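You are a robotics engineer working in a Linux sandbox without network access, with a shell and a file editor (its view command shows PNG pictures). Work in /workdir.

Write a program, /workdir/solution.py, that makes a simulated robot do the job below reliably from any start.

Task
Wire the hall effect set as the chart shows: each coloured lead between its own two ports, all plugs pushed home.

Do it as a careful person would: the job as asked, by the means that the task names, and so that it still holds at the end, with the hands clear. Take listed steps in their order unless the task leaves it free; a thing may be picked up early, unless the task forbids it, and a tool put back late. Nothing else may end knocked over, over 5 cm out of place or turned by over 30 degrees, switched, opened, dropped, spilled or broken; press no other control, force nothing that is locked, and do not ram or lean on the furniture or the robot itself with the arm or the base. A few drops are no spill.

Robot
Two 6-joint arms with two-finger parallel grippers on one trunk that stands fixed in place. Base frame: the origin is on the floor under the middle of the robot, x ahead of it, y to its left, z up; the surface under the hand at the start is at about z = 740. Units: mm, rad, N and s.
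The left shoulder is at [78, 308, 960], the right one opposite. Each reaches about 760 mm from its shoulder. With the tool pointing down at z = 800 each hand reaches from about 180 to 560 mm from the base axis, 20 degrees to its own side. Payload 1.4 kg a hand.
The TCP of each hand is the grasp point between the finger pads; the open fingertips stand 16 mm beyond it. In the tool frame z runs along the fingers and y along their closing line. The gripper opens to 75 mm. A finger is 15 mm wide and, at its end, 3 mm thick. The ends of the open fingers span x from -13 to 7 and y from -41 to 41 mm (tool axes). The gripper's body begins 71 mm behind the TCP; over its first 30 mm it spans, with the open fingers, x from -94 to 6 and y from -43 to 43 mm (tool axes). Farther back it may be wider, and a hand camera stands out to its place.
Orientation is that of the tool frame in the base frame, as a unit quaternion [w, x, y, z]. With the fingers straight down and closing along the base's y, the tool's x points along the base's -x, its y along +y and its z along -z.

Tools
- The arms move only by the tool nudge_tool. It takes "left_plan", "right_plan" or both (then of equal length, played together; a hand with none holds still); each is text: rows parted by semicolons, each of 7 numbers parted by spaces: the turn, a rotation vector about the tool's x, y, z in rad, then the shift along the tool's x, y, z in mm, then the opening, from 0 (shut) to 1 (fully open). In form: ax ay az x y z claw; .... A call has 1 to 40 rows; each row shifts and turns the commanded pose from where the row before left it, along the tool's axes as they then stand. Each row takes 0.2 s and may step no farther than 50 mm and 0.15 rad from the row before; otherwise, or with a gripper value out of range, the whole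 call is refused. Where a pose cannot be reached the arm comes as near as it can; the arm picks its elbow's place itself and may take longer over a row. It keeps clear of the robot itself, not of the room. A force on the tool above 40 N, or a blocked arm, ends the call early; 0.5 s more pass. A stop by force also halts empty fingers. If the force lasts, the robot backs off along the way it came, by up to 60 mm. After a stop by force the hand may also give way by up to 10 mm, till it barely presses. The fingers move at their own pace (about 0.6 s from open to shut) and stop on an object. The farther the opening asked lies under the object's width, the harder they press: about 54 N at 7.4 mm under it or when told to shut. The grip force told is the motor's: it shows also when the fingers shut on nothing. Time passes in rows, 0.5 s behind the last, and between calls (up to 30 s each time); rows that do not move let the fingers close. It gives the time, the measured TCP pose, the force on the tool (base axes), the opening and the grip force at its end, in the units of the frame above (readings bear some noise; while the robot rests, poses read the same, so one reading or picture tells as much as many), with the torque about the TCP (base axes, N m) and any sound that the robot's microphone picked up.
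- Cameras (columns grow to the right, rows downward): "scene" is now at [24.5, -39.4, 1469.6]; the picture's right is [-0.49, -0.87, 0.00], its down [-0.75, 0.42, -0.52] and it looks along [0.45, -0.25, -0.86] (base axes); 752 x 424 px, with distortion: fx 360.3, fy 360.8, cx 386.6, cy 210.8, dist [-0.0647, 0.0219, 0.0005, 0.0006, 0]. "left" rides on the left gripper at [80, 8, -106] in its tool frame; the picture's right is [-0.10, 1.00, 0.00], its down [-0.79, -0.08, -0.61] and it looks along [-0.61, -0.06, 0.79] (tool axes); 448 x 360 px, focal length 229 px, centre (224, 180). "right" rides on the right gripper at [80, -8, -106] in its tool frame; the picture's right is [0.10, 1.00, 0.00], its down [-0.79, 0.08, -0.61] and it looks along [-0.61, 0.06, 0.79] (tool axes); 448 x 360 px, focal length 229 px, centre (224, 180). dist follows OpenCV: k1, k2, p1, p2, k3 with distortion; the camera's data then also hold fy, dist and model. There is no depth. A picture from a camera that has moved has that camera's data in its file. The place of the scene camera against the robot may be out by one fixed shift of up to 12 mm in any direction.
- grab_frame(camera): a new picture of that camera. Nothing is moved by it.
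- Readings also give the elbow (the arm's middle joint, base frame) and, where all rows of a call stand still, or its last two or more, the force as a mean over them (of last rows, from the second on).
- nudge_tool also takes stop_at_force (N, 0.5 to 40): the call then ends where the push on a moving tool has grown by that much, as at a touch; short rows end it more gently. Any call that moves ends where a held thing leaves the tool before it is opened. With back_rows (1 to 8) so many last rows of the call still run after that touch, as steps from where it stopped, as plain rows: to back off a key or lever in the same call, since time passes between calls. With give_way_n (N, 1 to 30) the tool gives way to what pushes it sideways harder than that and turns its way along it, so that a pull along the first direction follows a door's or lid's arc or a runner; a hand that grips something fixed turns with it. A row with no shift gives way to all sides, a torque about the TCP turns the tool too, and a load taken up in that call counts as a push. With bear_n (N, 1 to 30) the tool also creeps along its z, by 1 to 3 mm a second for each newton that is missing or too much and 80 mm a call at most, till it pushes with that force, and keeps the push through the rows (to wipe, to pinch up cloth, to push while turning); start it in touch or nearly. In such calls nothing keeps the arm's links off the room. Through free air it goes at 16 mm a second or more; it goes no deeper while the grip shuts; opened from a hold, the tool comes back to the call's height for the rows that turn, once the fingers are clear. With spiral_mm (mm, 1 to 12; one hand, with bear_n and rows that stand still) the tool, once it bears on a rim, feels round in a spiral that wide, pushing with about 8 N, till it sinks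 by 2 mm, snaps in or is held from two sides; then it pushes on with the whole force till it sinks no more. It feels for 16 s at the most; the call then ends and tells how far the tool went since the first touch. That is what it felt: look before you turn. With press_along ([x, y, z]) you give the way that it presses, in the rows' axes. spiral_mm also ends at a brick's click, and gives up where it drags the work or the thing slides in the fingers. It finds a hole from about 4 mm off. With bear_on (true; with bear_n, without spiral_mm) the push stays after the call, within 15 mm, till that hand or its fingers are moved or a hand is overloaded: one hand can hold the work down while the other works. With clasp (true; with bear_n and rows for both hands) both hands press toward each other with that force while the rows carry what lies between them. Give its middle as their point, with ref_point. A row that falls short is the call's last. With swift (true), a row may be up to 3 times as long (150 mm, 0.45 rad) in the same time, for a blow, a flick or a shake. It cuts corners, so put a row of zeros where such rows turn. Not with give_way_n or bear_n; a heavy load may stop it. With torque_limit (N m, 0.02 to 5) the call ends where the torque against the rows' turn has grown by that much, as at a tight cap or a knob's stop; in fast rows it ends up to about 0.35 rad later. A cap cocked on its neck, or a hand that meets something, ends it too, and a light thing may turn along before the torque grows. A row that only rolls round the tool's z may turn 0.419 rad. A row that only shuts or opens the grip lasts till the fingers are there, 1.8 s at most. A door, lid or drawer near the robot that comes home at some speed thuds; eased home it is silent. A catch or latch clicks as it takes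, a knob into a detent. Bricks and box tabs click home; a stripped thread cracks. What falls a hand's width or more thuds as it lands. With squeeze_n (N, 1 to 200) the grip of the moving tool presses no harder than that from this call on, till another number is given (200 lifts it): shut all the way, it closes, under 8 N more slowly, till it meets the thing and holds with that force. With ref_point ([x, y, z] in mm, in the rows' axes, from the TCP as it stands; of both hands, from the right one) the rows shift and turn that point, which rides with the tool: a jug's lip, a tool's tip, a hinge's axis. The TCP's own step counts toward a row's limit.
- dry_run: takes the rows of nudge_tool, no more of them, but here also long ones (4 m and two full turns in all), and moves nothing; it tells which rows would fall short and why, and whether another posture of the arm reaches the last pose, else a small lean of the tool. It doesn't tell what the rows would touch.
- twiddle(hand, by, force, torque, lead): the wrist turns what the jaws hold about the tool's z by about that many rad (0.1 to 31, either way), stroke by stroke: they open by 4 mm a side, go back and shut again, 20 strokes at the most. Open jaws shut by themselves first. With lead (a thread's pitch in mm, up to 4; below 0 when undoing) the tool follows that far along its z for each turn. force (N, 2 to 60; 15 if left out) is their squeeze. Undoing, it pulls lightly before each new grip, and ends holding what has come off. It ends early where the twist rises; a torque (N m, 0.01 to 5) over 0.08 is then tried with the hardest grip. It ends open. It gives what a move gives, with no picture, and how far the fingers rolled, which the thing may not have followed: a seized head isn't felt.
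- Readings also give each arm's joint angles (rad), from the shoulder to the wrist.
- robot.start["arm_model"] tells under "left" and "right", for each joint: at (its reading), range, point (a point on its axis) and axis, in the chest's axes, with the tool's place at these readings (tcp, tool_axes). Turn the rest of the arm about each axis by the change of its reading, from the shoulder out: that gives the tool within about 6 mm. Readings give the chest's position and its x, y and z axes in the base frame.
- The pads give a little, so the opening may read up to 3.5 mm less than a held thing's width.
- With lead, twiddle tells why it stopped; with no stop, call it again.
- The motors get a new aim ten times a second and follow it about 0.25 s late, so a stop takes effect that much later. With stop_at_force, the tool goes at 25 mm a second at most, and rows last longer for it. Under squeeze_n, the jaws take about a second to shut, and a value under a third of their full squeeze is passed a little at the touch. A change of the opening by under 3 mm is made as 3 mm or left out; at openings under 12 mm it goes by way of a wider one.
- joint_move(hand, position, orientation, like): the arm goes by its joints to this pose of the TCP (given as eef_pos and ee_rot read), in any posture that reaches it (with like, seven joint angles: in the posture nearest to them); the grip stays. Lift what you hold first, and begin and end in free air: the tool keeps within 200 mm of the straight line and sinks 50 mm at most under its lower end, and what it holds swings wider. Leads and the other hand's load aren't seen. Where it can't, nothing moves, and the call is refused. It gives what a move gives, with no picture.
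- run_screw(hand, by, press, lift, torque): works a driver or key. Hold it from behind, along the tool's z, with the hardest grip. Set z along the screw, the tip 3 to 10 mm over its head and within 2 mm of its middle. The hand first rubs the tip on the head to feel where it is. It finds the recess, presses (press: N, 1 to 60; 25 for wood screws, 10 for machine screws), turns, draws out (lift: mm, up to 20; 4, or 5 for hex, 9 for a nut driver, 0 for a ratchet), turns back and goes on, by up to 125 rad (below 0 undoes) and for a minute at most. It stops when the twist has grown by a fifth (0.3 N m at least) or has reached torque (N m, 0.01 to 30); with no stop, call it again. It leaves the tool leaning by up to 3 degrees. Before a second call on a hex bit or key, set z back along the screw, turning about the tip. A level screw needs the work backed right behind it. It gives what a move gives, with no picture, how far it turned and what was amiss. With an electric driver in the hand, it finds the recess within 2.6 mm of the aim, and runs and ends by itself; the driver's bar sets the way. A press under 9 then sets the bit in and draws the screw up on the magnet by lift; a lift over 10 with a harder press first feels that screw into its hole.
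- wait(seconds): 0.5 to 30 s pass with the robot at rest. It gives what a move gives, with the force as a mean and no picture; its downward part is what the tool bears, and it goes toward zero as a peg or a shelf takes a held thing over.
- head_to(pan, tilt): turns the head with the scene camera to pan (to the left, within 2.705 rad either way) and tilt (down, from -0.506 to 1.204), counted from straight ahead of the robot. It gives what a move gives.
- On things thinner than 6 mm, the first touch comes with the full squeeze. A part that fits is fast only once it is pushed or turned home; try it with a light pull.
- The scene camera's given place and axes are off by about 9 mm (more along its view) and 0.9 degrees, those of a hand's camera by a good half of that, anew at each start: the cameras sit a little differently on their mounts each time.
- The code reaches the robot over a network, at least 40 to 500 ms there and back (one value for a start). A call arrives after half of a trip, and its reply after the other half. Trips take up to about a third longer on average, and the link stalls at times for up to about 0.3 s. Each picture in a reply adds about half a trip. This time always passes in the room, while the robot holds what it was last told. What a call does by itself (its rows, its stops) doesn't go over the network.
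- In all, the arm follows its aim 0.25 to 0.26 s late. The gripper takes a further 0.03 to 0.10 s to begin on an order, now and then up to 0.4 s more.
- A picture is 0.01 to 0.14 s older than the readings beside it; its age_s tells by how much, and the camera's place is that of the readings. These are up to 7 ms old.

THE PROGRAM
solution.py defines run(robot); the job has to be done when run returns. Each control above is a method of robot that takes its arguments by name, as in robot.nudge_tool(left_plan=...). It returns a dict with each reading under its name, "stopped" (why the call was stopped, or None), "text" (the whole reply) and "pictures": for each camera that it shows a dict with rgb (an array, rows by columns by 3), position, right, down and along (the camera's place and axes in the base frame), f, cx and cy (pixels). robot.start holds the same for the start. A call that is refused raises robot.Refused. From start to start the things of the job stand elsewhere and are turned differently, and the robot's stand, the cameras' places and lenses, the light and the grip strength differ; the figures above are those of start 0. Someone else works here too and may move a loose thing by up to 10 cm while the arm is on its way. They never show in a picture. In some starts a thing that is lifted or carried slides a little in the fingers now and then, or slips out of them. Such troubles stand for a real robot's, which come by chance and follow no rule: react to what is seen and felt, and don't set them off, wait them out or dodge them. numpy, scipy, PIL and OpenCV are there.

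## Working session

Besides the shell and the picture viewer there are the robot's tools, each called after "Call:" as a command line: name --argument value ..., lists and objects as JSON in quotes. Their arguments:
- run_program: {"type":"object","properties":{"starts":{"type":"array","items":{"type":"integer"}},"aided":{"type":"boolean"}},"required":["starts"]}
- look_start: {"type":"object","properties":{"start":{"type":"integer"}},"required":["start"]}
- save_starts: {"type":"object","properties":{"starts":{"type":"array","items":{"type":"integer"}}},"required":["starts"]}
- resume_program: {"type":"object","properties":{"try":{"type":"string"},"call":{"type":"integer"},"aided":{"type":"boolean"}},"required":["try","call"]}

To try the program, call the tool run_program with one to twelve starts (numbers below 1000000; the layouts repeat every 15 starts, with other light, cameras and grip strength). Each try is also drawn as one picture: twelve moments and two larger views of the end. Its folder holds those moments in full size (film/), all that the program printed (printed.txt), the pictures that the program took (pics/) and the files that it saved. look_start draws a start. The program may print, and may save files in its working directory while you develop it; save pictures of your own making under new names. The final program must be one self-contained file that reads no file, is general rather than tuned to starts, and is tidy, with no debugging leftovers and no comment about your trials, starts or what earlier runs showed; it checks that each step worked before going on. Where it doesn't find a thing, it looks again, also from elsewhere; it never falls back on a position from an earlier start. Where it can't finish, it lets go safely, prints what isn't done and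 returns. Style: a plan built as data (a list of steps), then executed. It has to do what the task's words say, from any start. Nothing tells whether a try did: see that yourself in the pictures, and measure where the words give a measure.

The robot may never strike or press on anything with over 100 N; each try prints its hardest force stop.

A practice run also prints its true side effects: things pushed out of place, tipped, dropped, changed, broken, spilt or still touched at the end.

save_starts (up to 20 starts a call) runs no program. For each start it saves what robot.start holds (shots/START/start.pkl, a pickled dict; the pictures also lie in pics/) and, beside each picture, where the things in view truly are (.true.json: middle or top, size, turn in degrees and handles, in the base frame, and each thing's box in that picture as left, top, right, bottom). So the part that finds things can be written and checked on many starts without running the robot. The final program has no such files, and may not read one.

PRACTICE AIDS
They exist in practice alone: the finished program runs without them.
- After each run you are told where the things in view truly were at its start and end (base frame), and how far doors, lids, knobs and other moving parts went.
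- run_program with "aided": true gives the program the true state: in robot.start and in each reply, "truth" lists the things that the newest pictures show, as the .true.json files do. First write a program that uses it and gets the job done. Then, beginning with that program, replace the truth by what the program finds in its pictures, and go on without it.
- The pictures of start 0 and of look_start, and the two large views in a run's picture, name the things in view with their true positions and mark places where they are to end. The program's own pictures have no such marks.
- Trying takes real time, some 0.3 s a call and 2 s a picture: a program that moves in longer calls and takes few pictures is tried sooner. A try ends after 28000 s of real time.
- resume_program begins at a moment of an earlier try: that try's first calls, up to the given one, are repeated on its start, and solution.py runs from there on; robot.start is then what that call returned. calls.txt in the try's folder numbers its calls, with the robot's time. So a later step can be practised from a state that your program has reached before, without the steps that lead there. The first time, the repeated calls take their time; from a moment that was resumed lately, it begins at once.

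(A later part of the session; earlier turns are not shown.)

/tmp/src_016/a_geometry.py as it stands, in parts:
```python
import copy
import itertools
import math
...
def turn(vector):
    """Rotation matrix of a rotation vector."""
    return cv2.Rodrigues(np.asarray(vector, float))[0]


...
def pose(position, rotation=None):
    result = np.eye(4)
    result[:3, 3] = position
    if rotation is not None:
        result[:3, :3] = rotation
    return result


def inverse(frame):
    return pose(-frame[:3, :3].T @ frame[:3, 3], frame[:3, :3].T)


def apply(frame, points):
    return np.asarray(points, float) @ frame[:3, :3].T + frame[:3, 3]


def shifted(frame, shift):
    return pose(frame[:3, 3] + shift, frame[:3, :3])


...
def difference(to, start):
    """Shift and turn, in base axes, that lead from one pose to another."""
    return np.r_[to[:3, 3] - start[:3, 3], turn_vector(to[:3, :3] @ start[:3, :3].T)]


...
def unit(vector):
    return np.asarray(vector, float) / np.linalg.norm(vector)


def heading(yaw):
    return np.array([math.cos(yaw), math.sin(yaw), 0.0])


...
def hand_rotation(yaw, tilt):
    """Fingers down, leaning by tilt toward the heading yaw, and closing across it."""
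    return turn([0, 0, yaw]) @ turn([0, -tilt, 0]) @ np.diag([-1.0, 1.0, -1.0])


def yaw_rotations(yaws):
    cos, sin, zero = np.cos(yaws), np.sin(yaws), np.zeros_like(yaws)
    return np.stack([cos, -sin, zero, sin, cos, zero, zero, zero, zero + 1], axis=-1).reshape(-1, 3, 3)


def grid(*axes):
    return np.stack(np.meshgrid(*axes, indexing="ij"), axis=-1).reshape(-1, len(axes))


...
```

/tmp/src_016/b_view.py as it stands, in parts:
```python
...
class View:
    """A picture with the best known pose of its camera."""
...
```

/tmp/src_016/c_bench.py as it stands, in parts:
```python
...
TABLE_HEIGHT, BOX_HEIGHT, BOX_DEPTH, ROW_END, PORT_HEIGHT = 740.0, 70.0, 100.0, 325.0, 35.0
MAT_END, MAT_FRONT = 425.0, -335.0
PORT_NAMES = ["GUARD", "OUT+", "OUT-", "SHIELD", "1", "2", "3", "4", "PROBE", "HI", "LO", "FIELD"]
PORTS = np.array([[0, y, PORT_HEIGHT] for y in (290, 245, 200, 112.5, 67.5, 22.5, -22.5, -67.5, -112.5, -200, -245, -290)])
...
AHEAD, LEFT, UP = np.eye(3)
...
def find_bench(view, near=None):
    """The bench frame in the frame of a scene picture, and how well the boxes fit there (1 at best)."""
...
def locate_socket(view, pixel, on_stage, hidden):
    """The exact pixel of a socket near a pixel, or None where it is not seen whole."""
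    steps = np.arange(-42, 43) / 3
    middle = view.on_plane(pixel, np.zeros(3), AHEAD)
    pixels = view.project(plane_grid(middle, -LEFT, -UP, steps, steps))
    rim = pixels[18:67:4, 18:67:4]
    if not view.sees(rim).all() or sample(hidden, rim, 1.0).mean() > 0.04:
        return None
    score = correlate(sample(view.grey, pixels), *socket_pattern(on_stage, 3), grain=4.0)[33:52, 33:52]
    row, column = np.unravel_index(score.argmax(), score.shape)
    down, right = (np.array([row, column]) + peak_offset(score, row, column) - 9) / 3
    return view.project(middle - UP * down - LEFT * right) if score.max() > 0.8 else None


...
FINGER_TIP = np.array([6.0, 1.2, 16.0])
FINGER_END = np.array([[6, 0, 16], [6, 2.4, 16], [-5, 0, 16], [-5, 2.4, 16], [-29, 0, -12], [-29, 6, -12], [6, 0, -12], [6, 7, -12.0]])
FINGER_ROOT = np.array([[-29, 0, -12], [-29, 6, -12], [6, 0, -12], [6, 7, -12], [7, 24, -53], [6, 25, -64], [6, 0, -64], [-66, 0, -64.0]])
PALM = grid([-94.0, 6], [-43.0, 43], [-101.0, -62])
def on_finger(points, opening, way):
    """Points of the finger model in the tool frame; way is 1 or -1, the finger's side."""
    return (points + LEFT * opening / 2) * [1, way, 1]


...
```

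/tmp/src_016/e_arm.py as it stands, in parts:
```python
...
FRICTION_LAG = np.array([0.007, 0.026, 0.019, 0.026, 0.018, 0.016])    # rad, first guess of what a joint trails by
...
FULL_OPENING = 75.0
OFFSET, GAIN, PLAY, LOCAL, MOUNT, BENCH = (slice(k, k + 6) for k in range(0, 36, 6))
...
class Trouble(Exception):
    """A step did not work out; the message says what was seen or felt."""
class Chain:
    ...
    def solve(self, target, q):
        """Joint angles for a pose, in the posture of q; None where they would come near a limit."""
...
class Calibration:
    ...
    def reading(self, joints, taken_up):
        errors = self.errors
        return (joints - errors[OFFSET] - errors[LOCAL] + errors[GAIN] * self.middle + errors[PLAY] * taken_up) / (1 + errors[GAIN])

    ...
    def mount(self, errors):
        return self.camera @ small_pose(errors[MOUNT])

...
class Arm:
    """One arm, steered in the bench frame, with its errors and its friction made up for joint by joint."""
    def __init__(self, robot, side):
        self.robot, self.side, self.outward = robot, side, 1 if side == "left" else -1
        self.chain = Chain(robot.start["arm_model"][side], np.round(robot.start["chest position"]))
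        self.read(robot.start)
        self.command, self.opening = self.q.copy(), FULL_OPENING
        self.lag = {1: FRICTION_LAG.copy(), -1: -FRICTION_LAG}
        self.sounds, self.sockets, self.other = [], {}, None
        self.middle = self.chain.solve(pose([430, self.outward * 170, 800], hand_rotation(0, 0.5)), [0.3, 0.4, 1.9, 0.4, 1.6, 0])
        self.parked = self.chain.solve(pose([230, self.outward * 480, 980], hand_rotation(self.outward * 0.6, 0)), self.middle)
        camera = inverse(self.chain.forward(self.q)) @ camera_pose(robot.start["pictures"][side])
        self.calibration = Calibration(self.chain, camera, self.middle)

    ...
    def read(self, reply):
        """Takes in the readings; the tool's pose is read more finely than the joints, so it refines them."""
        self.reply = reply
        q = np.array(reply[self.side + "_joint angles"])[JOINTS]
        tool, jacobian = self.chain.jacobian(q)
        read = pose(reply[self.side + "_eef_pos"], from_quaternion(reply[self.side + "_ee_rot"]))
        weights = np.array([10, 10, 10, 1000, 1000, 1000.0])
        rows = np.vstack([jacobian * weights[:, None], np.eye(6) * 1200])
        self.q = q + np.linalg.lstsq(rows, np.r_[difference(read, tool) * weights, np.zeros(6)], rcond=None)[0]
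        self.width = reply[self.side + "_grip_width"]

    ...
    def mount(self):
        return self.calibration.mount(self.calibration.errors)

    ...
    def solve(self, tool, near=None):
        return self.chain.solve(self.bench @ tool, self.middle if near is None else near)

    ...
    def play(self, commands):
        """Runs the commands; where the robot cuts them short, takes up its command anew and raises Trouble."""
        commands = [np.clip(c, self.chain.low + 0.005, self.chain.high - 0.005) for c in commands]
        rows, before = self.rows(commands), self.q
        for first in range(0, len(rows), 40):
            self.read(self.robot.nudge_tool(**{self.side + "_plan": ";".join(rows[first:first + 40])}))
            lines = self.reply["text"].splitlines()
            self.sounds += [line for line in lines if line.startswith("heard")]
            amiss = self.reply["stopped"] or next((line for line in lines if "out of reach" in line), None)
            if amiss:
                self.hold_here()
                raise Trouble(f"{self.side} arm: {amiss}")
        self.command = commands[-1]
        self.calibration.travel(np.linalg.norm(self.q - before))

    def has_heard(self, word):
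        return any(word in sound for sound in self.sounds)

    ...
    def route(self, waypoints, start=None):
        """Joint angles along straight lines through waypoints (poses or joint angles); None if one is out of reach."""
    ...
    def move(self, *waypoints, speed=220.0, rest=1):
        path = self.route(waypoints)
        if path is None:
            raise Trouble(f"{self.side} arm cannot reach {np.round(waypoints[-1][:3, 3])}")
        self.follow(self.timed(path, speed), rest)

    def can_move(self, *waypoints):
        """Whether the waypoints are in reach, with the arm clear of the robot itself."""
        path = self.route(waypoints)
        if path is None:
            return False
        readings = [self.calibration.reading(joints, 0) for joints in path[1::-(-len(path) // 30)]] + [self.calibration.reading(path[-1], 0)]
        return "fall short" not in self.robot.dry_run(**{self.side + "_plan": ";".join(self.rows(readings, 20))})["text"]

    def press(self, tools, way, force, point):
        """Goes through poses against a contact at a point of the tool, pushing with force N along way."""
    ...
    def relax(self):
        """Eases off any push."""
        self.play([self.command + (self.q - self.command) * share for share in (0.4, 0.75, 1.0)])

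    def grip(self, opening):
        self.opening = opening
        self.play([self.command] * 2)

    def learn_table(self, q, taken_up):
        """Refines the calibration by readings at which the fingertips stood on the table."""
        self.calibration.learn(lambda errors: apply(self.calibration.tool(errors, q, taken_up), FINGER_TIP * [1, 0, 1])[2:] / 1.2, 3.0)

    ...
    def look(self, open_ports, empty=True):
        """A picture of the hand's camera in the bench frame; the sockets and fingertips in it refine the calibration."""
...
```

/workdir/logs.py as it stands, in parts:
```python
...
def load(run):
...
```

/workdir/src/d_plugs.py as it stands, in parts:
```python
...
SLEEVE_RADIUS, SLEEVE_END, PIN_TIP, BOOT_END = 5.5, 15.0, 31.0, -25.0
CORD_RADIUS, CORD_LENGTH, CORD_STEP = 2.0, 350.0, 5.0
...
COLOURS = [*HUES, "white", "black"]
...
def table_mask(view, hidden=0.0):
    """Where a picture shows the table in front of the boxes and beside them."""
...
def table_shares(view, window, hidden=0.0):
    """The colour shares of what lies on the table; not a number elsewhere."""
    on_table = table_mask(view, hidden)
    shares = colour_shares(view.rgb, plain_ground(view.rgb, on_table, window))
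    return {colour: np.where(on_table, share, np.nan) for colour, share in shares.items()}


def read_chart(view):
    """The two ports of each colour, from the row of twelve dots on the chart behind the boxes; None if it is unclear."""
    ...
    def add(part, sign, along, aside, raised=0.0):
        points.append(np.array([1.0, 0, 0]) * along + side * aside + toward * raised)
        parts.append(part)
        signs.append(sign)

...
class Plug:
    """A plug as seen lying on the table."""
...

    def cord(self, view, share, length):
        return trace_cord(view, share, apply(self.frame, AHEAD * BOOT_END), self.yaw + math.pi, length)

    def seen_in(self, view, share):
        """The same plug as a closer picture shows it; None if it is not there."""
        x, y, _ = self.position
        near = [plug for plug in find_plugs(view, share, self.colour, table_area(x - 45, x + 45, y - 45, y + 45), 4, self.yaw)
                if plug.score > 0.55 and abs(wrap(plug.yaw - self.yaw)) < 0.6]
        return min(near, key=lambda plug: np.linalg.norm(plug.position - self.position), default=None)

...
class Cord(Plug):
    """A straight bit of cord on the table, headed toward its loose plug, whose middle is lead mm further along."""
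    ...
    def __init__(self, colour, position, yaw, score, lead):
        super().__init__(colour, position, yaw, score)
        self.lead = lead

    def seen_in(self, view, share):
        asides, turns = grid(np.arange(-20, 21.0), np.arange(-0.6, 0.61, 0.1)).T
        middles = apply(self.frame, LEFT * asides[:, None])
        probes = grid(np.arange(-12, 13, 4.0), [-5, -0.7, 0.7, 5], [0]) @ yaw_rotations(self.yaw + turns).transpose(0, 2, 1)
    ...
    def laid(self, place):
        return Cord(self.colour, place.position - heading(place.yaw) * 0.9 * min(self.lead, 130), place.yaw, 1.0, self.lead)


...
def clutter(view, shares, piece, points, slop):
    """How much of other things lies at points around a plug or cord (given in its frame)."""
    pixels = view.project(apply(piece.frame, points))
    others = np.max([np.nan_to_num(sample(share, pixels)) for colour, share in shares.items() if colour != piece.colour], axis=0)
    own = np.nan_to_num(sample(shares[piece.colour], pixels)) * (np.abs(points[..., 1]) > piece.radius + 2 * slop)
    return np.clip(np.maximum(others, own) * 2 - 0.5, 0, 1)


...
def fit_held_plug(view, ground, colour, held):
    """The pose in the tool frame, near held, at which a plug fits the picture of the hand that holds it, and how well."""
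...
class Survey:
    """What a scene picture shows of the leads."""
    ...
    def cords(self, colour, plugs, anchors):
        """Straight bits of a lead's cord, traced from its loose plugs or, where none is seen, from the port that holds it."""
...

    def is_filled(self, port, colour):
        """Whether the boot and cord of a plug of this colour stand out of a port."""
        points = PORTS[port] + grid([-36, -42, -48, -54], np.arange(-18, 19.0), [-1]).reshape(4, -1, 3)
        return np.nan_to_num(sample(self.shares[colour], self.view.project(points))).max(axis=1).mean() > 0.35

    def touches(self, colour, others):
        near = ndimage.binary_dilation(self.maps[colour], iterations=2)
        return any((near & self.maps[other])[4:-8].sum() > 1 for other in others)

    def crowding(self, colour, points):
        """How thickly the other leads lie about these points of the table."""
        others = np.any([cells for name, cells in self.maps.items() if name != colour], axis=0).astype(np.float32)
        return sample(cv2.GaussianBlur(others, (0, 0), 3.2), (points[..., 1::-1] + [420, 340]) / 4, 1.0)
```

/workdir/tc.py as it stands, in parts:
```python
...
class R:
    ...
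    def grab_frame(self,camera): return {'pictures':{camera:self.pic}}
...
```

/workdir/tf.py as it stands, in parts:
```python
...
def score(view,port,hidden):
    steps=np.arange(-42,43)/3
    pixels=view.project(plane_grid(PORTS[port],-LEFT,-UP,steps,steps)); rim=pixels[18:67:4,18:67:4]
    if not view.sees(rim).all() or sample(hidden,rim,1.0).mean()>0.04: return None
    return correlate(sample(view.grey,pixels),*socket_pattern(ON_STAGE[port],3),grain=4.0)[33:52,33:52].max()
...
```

```bash
cd /workdir && python3 - <<'E'
import re
p='src/c_bench.py'; s=open(p).read()
s=s.replace("if score.max() > 0.8 else None","if score.max() > 0.82 else None"); open(p,'w').write(s)
p='src/d_plugs.py'; s=open(p).read()
a=s.index("    def is_filled(self"); b=s.index("    def touches(self")
s=s[:a]+s[b:]; open(p,'w').write(s)
p='src/e_arm.py'; s=open(p).read()
s=s.replace("""        self.read(robot.start)
        self.command, self.opening""","""        self.sounds, self.sockets, self.other = [], {}, None
        self.read(robot.start)
        self.command, self.opening""")
s=s.replace("""-1: -FRICTION_LAG}
        self.sounds, self.sockets, self.other = [], {}, None
""","""-1: -FRICTION_LAG}
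""")
s=s.replace("""        self.reply = reply
        q = np.array""","""        self.reply = reply
        self.sounds += [line for line in reply["text"].splitlines() if line.startswith("heard")]
        q = np.array""")
s=s.replace("""            lines = self.reply["text"].splitlines()
            self.sounds += [line for line in lines if line.startswith("heard")]
            amiss = self.reply["stopped"] or next((line for line in lines if "out of reach" in line), None)
""","""            amiss = self.reply["stopped"] or next((line for line in self.reply["text"].splitlines() if "out of reach" in line), None)
""")
s=s.replace("""        self.opening = opening
        self.play([self.command] * 2)
""","""        \"\"\"Works the fingers; a jolt as they meet something halts them, so then they are told again.\"\"\"
        self.opening = opening
        try:
            self.play([self.command] * 2)
        except Trouble:
            self.play([self.command] * 2)
""")
open(p,'w').write(s)
E
cat > src/f_plan.py <<'E'


# ---------------------------------------------------------------- choosing grips and places

BEST_TILT, PLUG_TILTS, CORD_TILTS = 0.5, (0.5, 0.6, 0.4, 0.7, 0.3), (0.25, 0.45)
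PIN = AHEAD * PIN_TIP
PIN_DEPTH = PIN_TIP - SLEEVE_END
DROOP = 1.0                   # mm by which a plug sinks in the fingers once it is lifted
NEAREST_CAMERA = 196.0        # mm ahead of the trunk's axis that a low hand's camera has to stay


def hand_is_clear(tool, opening, filled, margin=4.0):
    """Whether the hand keeps off the boxes and off the plugs in the filled ports."""
    shares = np.linspace(0, 1, 6)[:, None, None]
    edges = [np.vstack([FINGER_END[:4], FINGER_ROOT[:4]]), np.vstack([FINGER_END[[6, 7, 4, 5]], FINGER_ROOT[[7, 5, 6, 4]]])]
    finger = (edges[0] * shares + edges[1] * (1 - shares)).reshape(-1, 3)
    camera = grid([62, 98], [-24, 24], [-122, -90])
    x, y, z = apply(tool, np.vstack([on_finger(finger, opening, 1), on_finger(finger, opening, -1), PALM, camera])).T
    boxes = (x > -margin) & (np.abs(y) < ROW_END + margin) & (z < BOX_HEIGHT + margin + 45 * ((np.abs(y) < 25) & (x > 25)))
    plugs = [(np.abs(y - PORTS[port, 1]) < 9) & (x > -75) & (z < PORT_HEIGHT + 9) for port in filled]
    return not (boxes.any() or np.any(plugs))


class Grip:
    """A way for an arm to take a lying plug or cord: from behind, or backward, with the hand on the side of the pin."""

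    def __init__(self, arm, piece, tilt, backward=False):
        self.arm, self.piece, self.tilt, self.backward = arm, piece, tilt, backward
        self.aside, self.opening, self.risk = 0.0, 2 * piece.radius + 11, 0.0
        if piece.lead:
            self.along, self.cost = 0.0, 4.5 + 2 * tilt + backward + piece.lead / 70
        else:
            self.along = 5.0 if backward else -11.0 - 15 * max(BEST_TILT - tilt, 0)
            self.cost = 6 * abs(tilt - BEST_TILT) + 1.5 * backward

    def tool(self, raised=0.0):
        """The tool's pose with the fingertips so far over the table."""
        rotation = hand_rotation(self.piece.yaw + math.pi * self.backward, self.tilt)
        x, y, _ = apply(self.piece.frame, [self.along, self.aside, 0])
        return pose([x, y, raised - (rotation @ FINGER_TIP)[2]], rotation)

    def held(self, tool=None):
        """The piece's pose in the tool frame once the fingers, standing on the table, have closed on it and lifted it."""
        tool = self.tool() if tool is None else shifted(tool, -UP * apply(tool, FINGER_TIP * [1, 0, 1])[2])
        lying = inverse(tool) @ shifted(self.piece.frame, -UP * DROOP)
        axis, side = unit(lying[:3, 0] * [1, 0, 1]), LEFT * np.sign(lying[1, 1])
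        return pose(lying[:3, 3] * [1, 0, 1], np.array([axis, side, np.cross(axis, side)]).T)

    def moved_to(self, piece):
        """The grip as it stands when the hand has laid what it holds there."""
        moved = copy.copy(self)
        moved.piece, moved.aside, moved.opening = piece, 0.0, 2 * piece.radius + 9
        return moved

    def is_possible(self, filled):
        arm = self.arm
        if not hand_is_clear(self.tool(), self.opening, filled):
            return False
        joints = [arm.solve(self.tool(raised)) for raised in (-4, 60)]
        if any(q is None for q in joints):
            return False
        self.cost += 3 * max(1.0 - joints[0][2], 0) + 0.5 * abs(joints[0][5])
        return apply(arm.chain.forward(arm.calibration.reading(joints[0], 0)), arm.mount[:3, 3])[0] > NEAREST_CAMERA

    def avoid(self, view, shares, slop):
        """Shifts and narrows the grip away from other cords; gives the risk of pinching one that remains."""
        alongs, asides, radius = np.arange(-34, 35.0), np.arange(-22, 23.0), self.piece.radius
        points = grid(alongs, asides, [CORD_RADIUS + 0.5 - self.piece.position[2]]).reshape(len(alongs), len(asides), 3)
        around = clutter(view, shares, self.piece, points, slop)
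        options = []
        for shift in (0, -3, -6, 3, 7) if self.backward or self.piece.lead else (0, -3, -6):
            forward = (alongs - self.along - shift) * (-1 if self.backward else 1)
            under = np.clip(np.minimum(forward + 2, 12 - forward) / slop + 1, 0, 1)[:, None]
            sides = [min((10 * np.max(around * under * (way * asides > radius) * np.clip((gap + 2 - way * asides) / slop + 1, 0, 1))
                          + 6 * math.exp((radius - gap) / 1.7) + 0.02 * gap, gap) for gap in radius + np.array([2.5, 3.5, 5, 7]))
                     for way in (1, -1)]
            options.append((sides[0][0] + sides[1][0] + 0.1 * abs(shift), shift, sides[0][1], sides[1][1]))
        risk, shift, left, right = min(options)
        self.along, self.aside, self.opening = self.along + shift, (left - right) / 2, left + right
        return risk + 3 * around[alongs > -14][:, np.abs(asides) < 3].mean(axis=1).max()


def aimed(held, port, roll, depth, shift=(0.0, 0.0), lean=(0.0, 0.0)):
    """The tool's pose with the held plug's pin so deep in a port, the hand rolled about the pin and leant about its tip."""
    return pose(PORTS[port] + [depth, *shift], turn([0, *lean]) @ turn([roll, 0, 0])) @ pose(-PIN) @ inverse(held)


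def roll_for(arm, held, port):
    """The roll toward its own side with which an arm reaches a port at ease, and its cost; None if it cannot."""
    options = []
    for roll in (0.0, 0.2, 0.4, 0.55):
        joints = arm.solve(aimed(held, port, -arm.outward * roll, PIN_DEPTH + 6))
        if joints is not None and joints[2] > 0.75:
            options.append((4 * roll + 12 * max(1.1 - joints[2], 0), -arm.outward * roll))
    return min(options)[::-1] if options else None


def likeliest_shift(guesses, misses):
    """Where on the box's front to put the pin next, from weighted guesses at the hole's place and the places that were missed."""
    shifts = grid(*[np.arange(-8, 8.1, 0.5)] * 2)
    belief = sum(weight * (1 + np.sum(((shifts - guess) / [1.3, 1.8]) ** 2, axis=1) / 4) ** -3 for guess, weight in guesses)
    for miss in misses:
        belief *= 1 - 0.9 / (1 + np.exp((np.linalg.norm(shifts - miss, axis=1) - 1.8) / 0.4))
    return shifts[cv2.GaussianBlur(belief.reshape(33, 33), (0, 0), 2.6, borderType=cv2.BORDER_CONSTANT).argmax()]


def laying_path(grip, tail, toward):
    """Tool poses that let the hanging plug down at tail and lay its cord behind it, bending toward a point."""
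    arm = grip.arm
    side = math.copysign(1, apply(inverse(tail.frame), toward)[1])
    shoulder = apply(inverse(arm.bench), arm.chain.points[0])
    poses = []
    for height, back, aside, tilt in ((465, 0, 0, 1.2), (420, 0, 0, 1.2), (385, 40, 0, 1.1), (325, 105, 0, 1.0),
                                      (255, 130, 35, 0.8), (175, 100, 90, 0.65)):
        point = apply(tail.frame, [24 - back, side * aside, height - SLEEVE_RADIUS])
        yaw = math.atan2(*(point - shoulder)[1::-1]) * min(height / 420, 1)
        poses.append(pose(point + heading(yaw) * (-45 if grip.backward else 32), hand_rotation(yaw, tilt)))
    return poses


def raising_path(arm, tool):
    """Tool poses that lift a lead straight up from where its plug was taken, as far as the arm reaches."""
    shoulder = apply(inverse(arm.bench), arm.chain.points[0])
    place = tool[:3, 3] * [1, 1, 0]
    yaw = math.atan2(*(place - shoulder)[1::-1])
    poses = [pose(place + UP * height, hand_rotation(yaw, tilt)) for height, tilt in ((200, 0.7), (340, 0.95), (465, 1.2))]
    return [p for p in poses if arm.solve(p) is not None]


def tethered(point, piece, anchors):
    """The nearest point to which a piece of a lead can go without pulling at an end that is plugged in."""
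    for anchor in anchors:
        point = anchor + (point - anchor) * min(1.0, (CORD_LENGTH - 25 - piece.lead) / np.linalg.norm(point - anchor))
    return point
E
cat > src/g_job.py <<'E'


# ---------------------------------------------------------------- the job

HEAD_TILT = 0.92
CARRY_HEIGHT = 75.0           # of the tool over the table
SEATING_FORCES = (14, 17, 20, 22, 24, 26)
WIGGLE, WIDE_WIGGLE = (0.028, 0.028), (0.1, 0.03)      # rad, up and down and to the sides
GIVE = 0.33                   # mm by which the readings run ahead of the pin for each newton
SAG = 0.0009                  # rad by which the pin dips for each newton
SAFE_RISK = 4.5
TRIES_FOR_LEAD, TRIES_FOR_PORT, PASSES = 14, 7, 3


class Job:
    """The steps of the wiring, and what is known between them."""

    def __init__(self, robot):
        self.robot = robot
        self.arms = [Arm(robot, side) for side in ("left", "right")]
        self.arms[0].other, self.arms[1].other = self.arms[::-1]
        self.bench = self.chart = self.head = self.seen = None
        self.grip = self.held = None      # the grip at work, and the pose in the tool frame of what it holds
        self.pan = 0.0
        self.filled = {}                  # the colour in each port whose plug has snapped in
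        self.inspected = False
        self.freed = set()                # leads that were lifted clear of the others
        self.mishaps, self.laid = [], []  # the pieces at which a grip has failed, and the places where plugs were laid

    @property
    def arm(self):
        return self.grip.arm

    def open_ports(self, colour=None):
        return [port for port in (self.chart[colour] if colour else range(len(PORTS))) if port not in self.filled]

    def anchors(self, colour):
        """Where a lead's cord leaves those of its plugs that are home."""
        return [PORTS[port] + AHEAD * (BOOT_END - SLEEVE_END) for port in self.chart[colour] if port in self.filled]

    # looking at the bench

    def park(self):
        """Takes the empty hands up and out of the scene camera's view."""
        for arm in self.arms:
            if np.abs(arm.joints - arm.parked).max() > 0.25:
                low = self.bench is not None and arm.tool[2, 3] < 130
                up = [shifted(arm.tool, UP * (130 - arm.tool[2, 3]) - AHEAD * 20)] if low else []
                arm.move(*(up if arm.route(up) is not None else []), arm.parked, speed=235, rest=0)

    def scene_views(self):
        """Pictures of the bench in its frame: first the usual one, then with the head turned elsewhere."""
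        self.park()
        for pan, tilt in ((0, 0), (0.3, 0.05), (-0.3, 0.05), (0, -0.15), (0, 0.2)):
            wanted = [self.pan + pan, HEAD_TILT + tilt]
            if self.head != wanted:
                self.robot.head_to(pan=wanted[0], tilt=wanted[1])
                self.head = wanted
            view = View(self.robot.grab_frame(camera="scene")["pictures"]["scene"])
            bench, fit = find_bench(view, self.bench)
            if fit > (0.8 if self.bench is None else 0.6):
                yield view.moved(inverse(bench) @ view.frame), bench

    def find_set(self):
        for view, bench in self.scene_views():
            self.chart = read_chart(view)
            if self.chart:
                self.bench, self.pan = bench, math.atan2(bench[1, 3], bench[0, 3])
                for arm in self.arms:
                    arm.calibration.bench = bench
                return
        raise Trouble("the three boxes and their chart are not seen clearly")

    def calibrate(self, arm):
        """Looks at the sockets from poses like those of the work, until the arm knows where it is."""
        self.park()
        arm.calibration.errors[BENCH] = arm.other.calibration.errors[BENCH]
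        out, good, way_in = arm.outward, 0, UP * 60
        for number in range(12):
            back, inner = max(-170, 365 - arm.bench[0, 3]), out * 20 - arm.bench[1, 3]
            x, y, z, yaw, tilt, roll, opening = [
                (back, out * 156, 110, 0, 0.8, 0, 75), (back + 30, inner + out * 40, 80, -out * 0.3, 0.7, 0, 75),
                (back, inner, 65, out * 0.5, 0.45, 0, 24), (-80, inner + out * 20, 65, 0, 0.5, out * 0.4, 12),
                (-80, out * 270, 65, 0, 0.55, 0, 24), (back, out * 300, 65, -out * 0.6, 0.45, 0, 24)][number % 6]
            tool = pose([x, y, z], turn([-roll, 0, 0]) @ hand_rotation(yaw, tilt))
            if number >= 6 and good >= 4:
                return
            if (good or z > 70) and arm.can_move(shifted(tool, way_in), tool):
                arm.opening = opening
                arm.move(shifted(tool, way_in), tool)
                arm.look(self.open_ports())
                good, way_in = good + (len(arm.sockets) >= 3), UP * 0
        if good < 3:
            raise Trouble(f"the {arm.side} hand's camera does not find the sockets")

    def failures(self, piece):
        return sum(other.colour == piece.colour and np.linalg.norm(other.position - piece.position) < 20 for other in self.mishaps)

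    def survey(self, colour):
        """Surveys the table, also from elsewhere while no plug of a colour is seen; gives the pieces by which its lead can be taken."""
        plugs, surveys = [], []
        for view, _ in self.scene_views():
            surveys.append(Survey(view))
            plugs = sorted(surveys[-1].plugs(colour), key=lambda plug: 0.12 * self.failures(plug) - plug.score)
            if plugs:
                break
        if not surveys:
            raise Trouble("the three boxes are not seen")
        self.seen, plugs = surveys[-1 if plugs else 0], plugs[:len(self.open_ports(colour))]
        return plugs + self.seen.cords(colour, plugs, self.anchors(colour))

    # choosing

    def grips(self, pieces):
        """All ways to take one of the pieces, the best first."""
        found = []
        for piece, arm, backward in itertools.product(pieces, self.arms, (False, True)):
            for tilt in CORD_TILTS if piece.lead else PLUG_TILTS:
                grip = Grip(arm, piece, tilt, backward)
                if grip.is_possible(self.filled):
                    grip.risk = copy.copy(grip).avoid(self.seen.view, self.seen.shares, 3.0) + 5 * self.failures(piece)
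                    grip.cost += grip.risk + 8 * max(0.7 - piece.score, 0)
                    found.append(grip)
        return sorted(found, key=lambda grip: grip.cost)

    def deliveries(self, grips, ports):
        """Pairs of a grip and a port that its arm can take the plug to, the best first."""
        found = []
        for grip, port in itertools.product(grips, ports):
            reach = None if grip.backward or grip.piece.lead else roll_for(grip.arm, grip.held(), port)
            if reach:
                found.append((grip.cost + reach[1] + np.linalg.norm(PORTS[port] - grip.piece.position) / 150, grip, port))
        return [(grip, port) for _, grip, port in sorted(found, key=lambda option: option[0])]

    def places(self, colour, port, allowed):
        """Free places, the best first, from which an arm could take a plug to a port."""
        distance = np.mean([arm.bench[0, 3] for arm in self.arms])
        options = grid(np.arange(max(365 - distance, MAT_FRONT + 70), -104, 15.0), np.arange(-360, 361, 15.0), [0, -0.45, 0.45, -1, 1])
        points = np.c_[options[:, :2], [SLEEVE_RADIUS] * len(options)]
        ahead = yaw_rotations(options[:, 2])[:, :, 0]
        costs = (sum(self.seen.crowding(colour, points + ahead * along) * weight for along, weight in ((-22, 10), (-6, 22), (12, 10)))
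                 + np.linalg.norm(points - PORTS[port], axis=1) / 200 + np.abs(options[:, 2])
                 + np.maximum(395 - distance - options[:, 0], 0) / 40 + np.maximum(options[:, 0] + 135, 0) / 30
                 + sum(0.6 * (np.linalg.norm(points - place.position, axis=1) < 35) for place in self.laid if place.colour == colour))
        takers = [(arm, tilt) for arm in self.arms for tilt in (0.5, 0.6)
                  if roll_for(arm, Grip(arm, Plug(colour, points[0], 0), tilt).held(), port)]
        for k in np.argsort(costs)[:len(costs) // 2]:
            place = Plug(colour, points[k], options[k, 2])
            if allowed(place) and any(Grip(arm, Plug(colour, points[k] - LEFT * arm.outward * 30 + AHEAD * 10, place.yaw), tilt)
                                      .is_possible(self.filled) for arm, tilt in takers):
                yield place

    def settings_down(self, grip, port):
        """The grip as it would stand with its plug laid at one free place or another, the best first."""
        piece, anchors = grip.piece, self.anchors(grip.piece.colour)

        def at(place):
            laid = piece.laid(place)
            return grip.moved_to(laid.at(tethered(laid.position, laid, anchors)))

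        def allowed(place):
            return (np.allclose(tethered(place.position, place, anchors), place.position)
                    and np.linalg.norm(at(place).piece.position - piece.position) > 25 and at(place).is_possible(self.filled))
        return map(at, self.places(piece.colour, port, allowed))

    def plan_lift(self, grip, ports):
        """Actions that lift a lead clear by one plug, lay the other where it can be taken, and deliver or set down the first."""
        colour, arm = grip.piece.colour, grip.arm
        port = next((port for _, port in self.deliveries([grip], ports)), None)
        if port is None:
            port, other = sorted(ports, key=lambda p: -arm.outward * PORTS[p, 1])
            ends = [(down.piece.position, (self.set_down, down)) for down in itertools.islice(self.settings_down(grip, port), 0, 30, 6)]
        else:
            other = next(p for p in ports if p != port)
            ends = [(PORTS[port], (self.insert, port))]
        for end, last in ends:
            def allowed(place):
                offset = apply(inverse(place.frame), end)
                return (abs(offset[1]) > 70 and np.linalg.norm(offset) < 280 and abs(place.yaw) < 0.5
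                        and all(arm.solve(tool) is not None for tool in laying_path(grip, place, end)))
            for tail in itertools.islice(self.places(colour, other, allowed), 0, 40, 4):
                path = laying_path(grip, tail, end)
                if arm.can_move(*path):
                    return [(self.pick, grip), (self.lift_out, path), last]
        return None

    def plan_shift(self, grip, ports):
        """Actions that bring a plug, held by itself or by its cord, to where it can be taken to its port."""
        port = min(ports, key=lambda port: np.linalg.norm(PORTS[port] - grip.piece.position))
        for down in itertools.islice(self.settings_down(grip, port), 0, 16, 4):
            if grip.arm.can_move(down.tool(120), down.tool()):
                return [(self.pick, grip), (self.draw_out if grip.piece.lead else self.set_down, down)]
        return None

    def next_actions(self, colour):
        """What to do next for a lead, as a list of actions with their arguments."""
        ports = self.open_ports(colour)
        grips = self.grips(self.survey(colour))
        direct = self.deliveries(grips, ports)
        choices = [(grip, port) for grip, port in direct if grip.risk < SAFE_RISK]
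        if len(ports) == 2:
            both = [(a, p) for a, p in choices if any(b.piece is not a.piece and q != p for b, q in choices)]
            far = any(np.linalg.norm(PORTS[port] - grip.piece.position) > 260 for grip, port in both[:1])
            tangled = far or self.seen.touches(colour, set(self.filled.values()))
            choices = both or choices if colour in self.freed else [] if tangled else both
        for grip, port in choices[:6]:
            if grip.arm.can_move(grip.tool(120), grip.tool()):
                return [(self.pick, grip), (self.insert, port)]
        served = dict(reversed(direct))
        for grip in sorted(grips, key=lambda grip: grip.cost - 1.5 * (grip in served))[:16]:
            if grip.arm.can_move(grip.tool(120), grip.tool()):
                if len(ports) == 1 and grip in served:
                    return [(self.pick, grip), (self.insert, served[grip])]
                actions = len(ports) == 2 and not grip.piece.lead and self.plan_lift(grip, ports) or self.plan_shift(grip, ports)
                if actions:
                    return actions
        raise Trouble(f"no hand can take the {colour} lead" if grips else f"no part of the {colour} lead is seen within reach")

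    # handling a lead

    def pick(self, grip):
        """Takes a lying plug or cord: looks at it from above, sets the fingertips on the table beside it, and closes."""
        self.grip, self.inspected = grip, False
        arm, expected, daring = grip.arm, grip.piece, SAFE_RISK + 4 * self.failures(grip.piece)
        self.mishaps.append(expected)
        arm.opening = 25.0
        arm.move(grip.tool(120), grip.tool(50))
        view, hidden = arm.look(self.open_ports())
        shares = table_shares(view, 61, hidden)
        grip.piece = expected.seen_in(view, shares[expected.colour])
        if grip.piece is None:
            raise Trouble(f"the {expected} is not there")
        grip.risk = grip.avoid(view, shares, 2.0)
        if grip.risk > daring:
            raise Trouble(f"the {grip.piece} lies too close to another cord")
        if not grip.is_possible(self.filled):
            raise Trouble(f"the {grip.piece} cannot be taken as it lies")
        arm.opening = grip.opening
        arm.move(shifted(grip.tool(32), -heading(grip.piece.yaw + math.pi * grip.backward) * 3), grip.tool(15), speed=120)
        self.touch_table(grip)
        touch, self.held = (arm.q, arm.taken_up), grip.held(arm.tool)
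        arm.grip(0)
        width = arm.width
        if not expected.widths[0] < width < expected.widths[1]:
            arm.grip(grip.opening)
            raise Trouble(f"the fingers closed to {width} mm on the {grip.piece}")
        arm.learn_table(*touch)
        arm.move(shifted(arm.tool, UP * 22), speed=100, rest=0)
        self.mishaps.pop()

    def touch_table(self, grip):
        self.arm.move(grip.tool(2), speed=50, rest=0)
        with contextlib.suppress(Trouble):
            self.arm.press([grip.tool()], -UP, 2.5, FINGER_TIP * [1, 0, 1])

    def is_holding(self):
        return self.grip is not None and self.arm.opening == 0 and self.arm.width > self.grip.piece.widths[0] / 2

    def bring(self, *waypoints, speed, rest=1):
        """Moves what the hand holds, and checks that it is still there and that no cord holds the hand back."""
        self.arm.move(*waypoints, speed=speed, rest=rest)
        if not self.is_holding():
            raise Trouble(f"the {self.grip.piece.name} has left the fingers")
        short = np.linalg.norm(difference(self.arm.tool, waypoints[-1])[:3])
        if short > 14:
            raise Trouble(f"the hand is held back by {short:.0f} mm")

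    def rising(self):
        """The waypoint, if one is needed, that takes the hand up over the other leads."""
        up = shifted(self.arm.tool, UP * (CARRY_HEIGHT - self.arm.tool[2, 3]))
        return [up] if self.arm.tool[2, 3] < CARRY_HEIGHT and self.arm.solve(up) is not None else []

    def lift_out(self, path):
        """Lifts the held lead until it hangs free, then lays it down along a path."""
        self.bring(*raising_path(self.arm, self.arm.tool), path[0], speed=170, rest=4)
        self.arm.move(*path[1:], speed=150, rest=0)
        self.freed.add(self.grip.piece.colour)

    def draw_out(self, grip):
        """Lifts the held cord until its plug hangs free, and lets it down so that the plug comes to lie ahead of the hand."""
        arm, cord = self.arm, grip.piece
        hanging = [shifted(arm.tool, UP * (cord.lead + 15)), shifted(grip.tool(cord.lead + 35), heading(cord.yaw) * (cord.trail + 10))]
        hanging = [pose(tethered(tool[:3, 3], cord, self.anchors(cord.colour)), tool[:3, :3]) for tool in hanging]
        hanging = [tool for tool in hanging if arm.solve(tool) is not None and hand_is_clear(tool, 0, self.filled)]
        self.bring(*(hanging or [grip.tool(CARRY_HEIGHT)]), speed=150, rest=3)
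        self.bring(grip.tool(10), speed=110)
        self.release(grip)

    def set_down(self, grip):
        """Lays what the hand holds on the table."""
        self.bring(*self.rising(), grip.tool(CARRY_HEIGHT - 15), grip.tool(14), speed=170)
        self.touch_table(grip)
        self.release(grip)

    def release(self, grip):
        self.arm.grip(grip.opening)
        self.arm.move(grip.tool(35), speed=120, rest=0)
        self.laid.append(grip.piece.plug())

    def insert(self, port):
        """Brings the held plug's pin to a port, feels for the hole and pushes the plug home; lays it down anew if that fails."""
        arm, taken, misses, bias = self.arm, self.held, [], np.zeros(2)
        roll = self.roll_at(port)
        if roll is not None:
            self.bring(*self.rising(), shifted(aimed(taken, port, roll, -55), UP * 22), aimed(taken, port, roll, -27), speed=190)
        for _ in range(TRIES_FOR_PORT):
            if roll is None or not self.look_at_plug(taken) or (roll := self.roll_at(port)) is None:
                break
            as_taken = (arm.tool[:3, :3] @ (apply(self.held, PIN) - apply(taken, PIN)))[1:]
            shift = likeliest_shift([(0.0, 1.0), (as_taken, 0.4 / (1 + np.sum(as_taken ** 2) / 16))], misses)
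            self.bring(aimed(self.held, port, roll, -8, shift + bias), speed=70)
            arm.move(aimed(self.held, port, roll, 3, shift + bias), speed=45, rest=0)
            touched = (apply(arm.tool @ self.held, PIN) - PORTS[port])[1:]
            if self.sinks_in(port, roll):
                if self.push_home(port, roll):
                    return self.let_go(port, roll)
            else:
                misses.append(touched)
            bias += 0.7 * np.clip(shift - touched, -5, 5) * (np.abs(shift - touched) > 1.2)
            arm.relax()
            self.bring(shifted(arm.tool, -AHEAD * 18), aimed(self.held, port, roll, -27), speed=90)
        self.set_down(next(self.settings_down(self.grip, port), self.grip))
        raise Trouble(f"the plug did not go into port {PORT_NAMES[port]} as it was held")

    def look_at_plug(self, taken):
        """Looks at the sockets and at how the plug now sits in the fingers; false if they no longer hold its sleeve."""
        view, hidden = self.arm.look(self.open_ports(), empty=False)
        ground = np.median(view.rgb[table_mask(view, hidden)], axis=0)
        seen, fit = fit_held_plug(view.moved(self.arm.mount), ground, self.grip.piece.colour, taken)
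        self.held = seen if fit > 0.26 else taken
        return self.arm.width > Plug.widths[0]

    def roll_at(self, port):
        """The roll with which the hand can push the plug home as it is held; None if there is none."""
        reach = roll_for(self.arm, self.held, port)
        fits = reach and abs(self.held[2, 0] - math.sin(self.grip.tilt)) < 0.3
        return reach[0] if fits and hand_is_clear(aimed(self.held, port, reach[0], PIN_DEPTH), 11, self.filled, -1.0) else None

    def shove(self, port, roll, force, wiggle=None):
        """Pushes the held plug toward a port, perhaps wiggling it; gives how deep its pin then is."""
        arm, pin = self.arm, apply(self.held, PIN)
        leans = [(0, 0), *(wiggle * heading(angle)[:2] for angle in np.arange(9) * math.pi / 4), (0, 0)] if wiggle else [(0, 0)]
        depth, *shift = apply(arm.tool, pin) - PORTS[port]
        try:
            arm.press([aimed(self.held, port, roll, depth + 3, shift, (pitch - SAG * force, yaw)) for pitch, yaw in leans], AHEAD, force, pin)
        except Trouble:
            force = 3
        return apply(arm.tool, pin)[0] - GIVE * force

    def sinks_in(self, port, roll):
        """Whether the pin gives way to a push, as it does in the hole and not on the box's front."""
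        self.arm.sounds.clear()
        first = self.shove(port, roll, 3)
        depth = self.shove(port, roll, 11)
        if 0.4 < depth - first < 2.5 and depth < 8:
            depth = self.shove(port, roll, 13, WIDE_WIGGLE)
        return depth - first > 2.5 or depth > 8 or self.arm.has_heard("snap")

    def push_home(self, port, roll):
        """Pushes harder and harder until the plug snaps in, and then once more; gives whether it did."""
        for force in SEATING_FORCES:
            self.shove(port, roll, force, WIGGLE)
            if self.arm.has_heard("snap"):
                self.filled[port] = self.grip.piece.colour
                self.shove(port, roll, min(force + 3, 20))
                return True
        return False

    def let_go(self, port, roll):
        self.arm.relax()
        self.arm.grip(23.0)
        self.arm.move(shifted(self.arm.tool, turn([roll, 0, 0]) @ [-14, 0, 32]), speed=100, rest=0)

    def recover(self):
        """Puts what a hand still holds back where it lay, where no cord was taut, and opens the fingers."""
        if self.is_holding() and self.open_ports(self.grip.piece.colour):
            self.mishaps.append(self.grip.piece)
            with contextlib.suppress(Trouble):
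                self.set_down(self.grip)
        if self.grip and self.arm.opening == 0:
            self.arm.grip(22.0)

    # the steps of the plan

    def order(self):
        """The colours in the order of work: those whose plugs lie nearest to the boxes, and would be covered, come first."""
        surveys = [Survey(view) for view, _ in itertools.islice(self.scene_views(), 1)]
        return sorted(COLOURS, key=lambda colour: -min([plug.position[0] for survey in surveys for plug in survey.plugs(colour)[:2]], default=-500))

    def wire(self, colour):
        """Works on a lead until both its plugs are home."""
        for _ in range(TRIES_FOR_LEAD):
            if not self.open_ports(colour):
                return
            try:
                for action, argument in self.next_actions(colour):
                    action(argument)
            except Trouble as trouble:
                print(f"{colour} lead: {trouble}")
                self.recover()

    def inspect(self):
        """Looks along the row of ports with the hands' cameras; a port whose socket shows has lost its plug."""
        for arm in [] if self.inspected else self.arms:
            self.park()
            for y in (225, 70):
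                tool = pose([max(-150, 365 - arm.bench[0, 3]), arm.outward * y, 120], hand_rotation(0, 0.75))
                if arm.can_move(tool):
                    arm.opening = FULL_OPENING
                    arm.move(tool)
                    arm.look(list(range(len(PORTS))))
                    for port in set(arm.sockets) & set(self.filled):
                        print(f"{self.filled.pop(port)} lead: its plug has come out of port {PORT_NAMES[port]}")
        self.inspected = True
E
python3 - <<'E'
p='/workdir/src/d_plugs.py'; s=open(p).read()
s=s.replace('''    def cord(self, view, share, length):
''','''    def at(self, position):
        """The same piece at another place of the table."""
        moved = copy.copy(self)
        Plug.__init__(moved, self.colour, [*position[:2], self.radius], self.yaw, self.score)
        return moved

    def plug(self):
        """The plug that lies at this piece."""
        return self

    def cord(self, view, share, length):
''')
s=s.replace('''        super().__init__(colour, position, yaw, score)
        self.lead = lead
''','''        super().__init__(colour, position, yaw, score)
        self.lead, self.trail = lead, 0.9 * min(lead, 130)

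    def plug(self):
        return Plug(self.colour, self.position + heading(self.yaw) * self.trail, self.yaw)
''')
s=s.replace('''        return Cord(self.colour, place.position - heading(place.yaw) * 0.9 * min(self.lead, 130), place.yaw, 1.0, self.lead)''','''        return Cord(self.colour, place.position - heading(place.yaw) * self.trail, place.yaw, 1.0, self.lead)''')
open(p,'w').write(s)
p='/workdir/src/a_geometry.py'; s=open(p).read()
s=s.replace("import copy\n","import contextlib\nimport copy\n"); open(p,'w').write(s)
E
python3 -c "from lib import *; import sys; print(sys.version)"; python3 -c "
from lib import *
st,L=load('runs/016_start2'); print(st.keys()); print(repr(st['text'][:200]))"
```

```text
3.13.15 (main, Aug  5 2026, 12:25:43) [GCC 15.3.0]
dict_keys(['stopped', 'text', 'time', 'left_eef_pos', 'left_ee_rot', 'left_force', 'left_moment', 'left_grip_width', 'left_gripper_force', 'left_joint angles', 'left_elbow', 'right_eef_pos', 'right_ee_rot', 'right_force', 'right_moment', 'right_grip_width', 'right_gripper_force', 'right_joint angles', 'right_elbow', 'chest position', 'chest axes', 'head pan, tilt', 'truth', 'pictures', 'arm_model'])
'time: 0.0\nleft_eef_pos: [295.8, 149.4, 1026.2]\nleft_ee_rot: [0.005, 0.007, 1.0, -0.016]\nleft_force: [1.3, 0.0, -0.4]\nleft_moment: [-0.03, 0.01, -0.02]\nleft_grip_width: 75.1\nleft_gripper_force: 0.1\nlef'
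```

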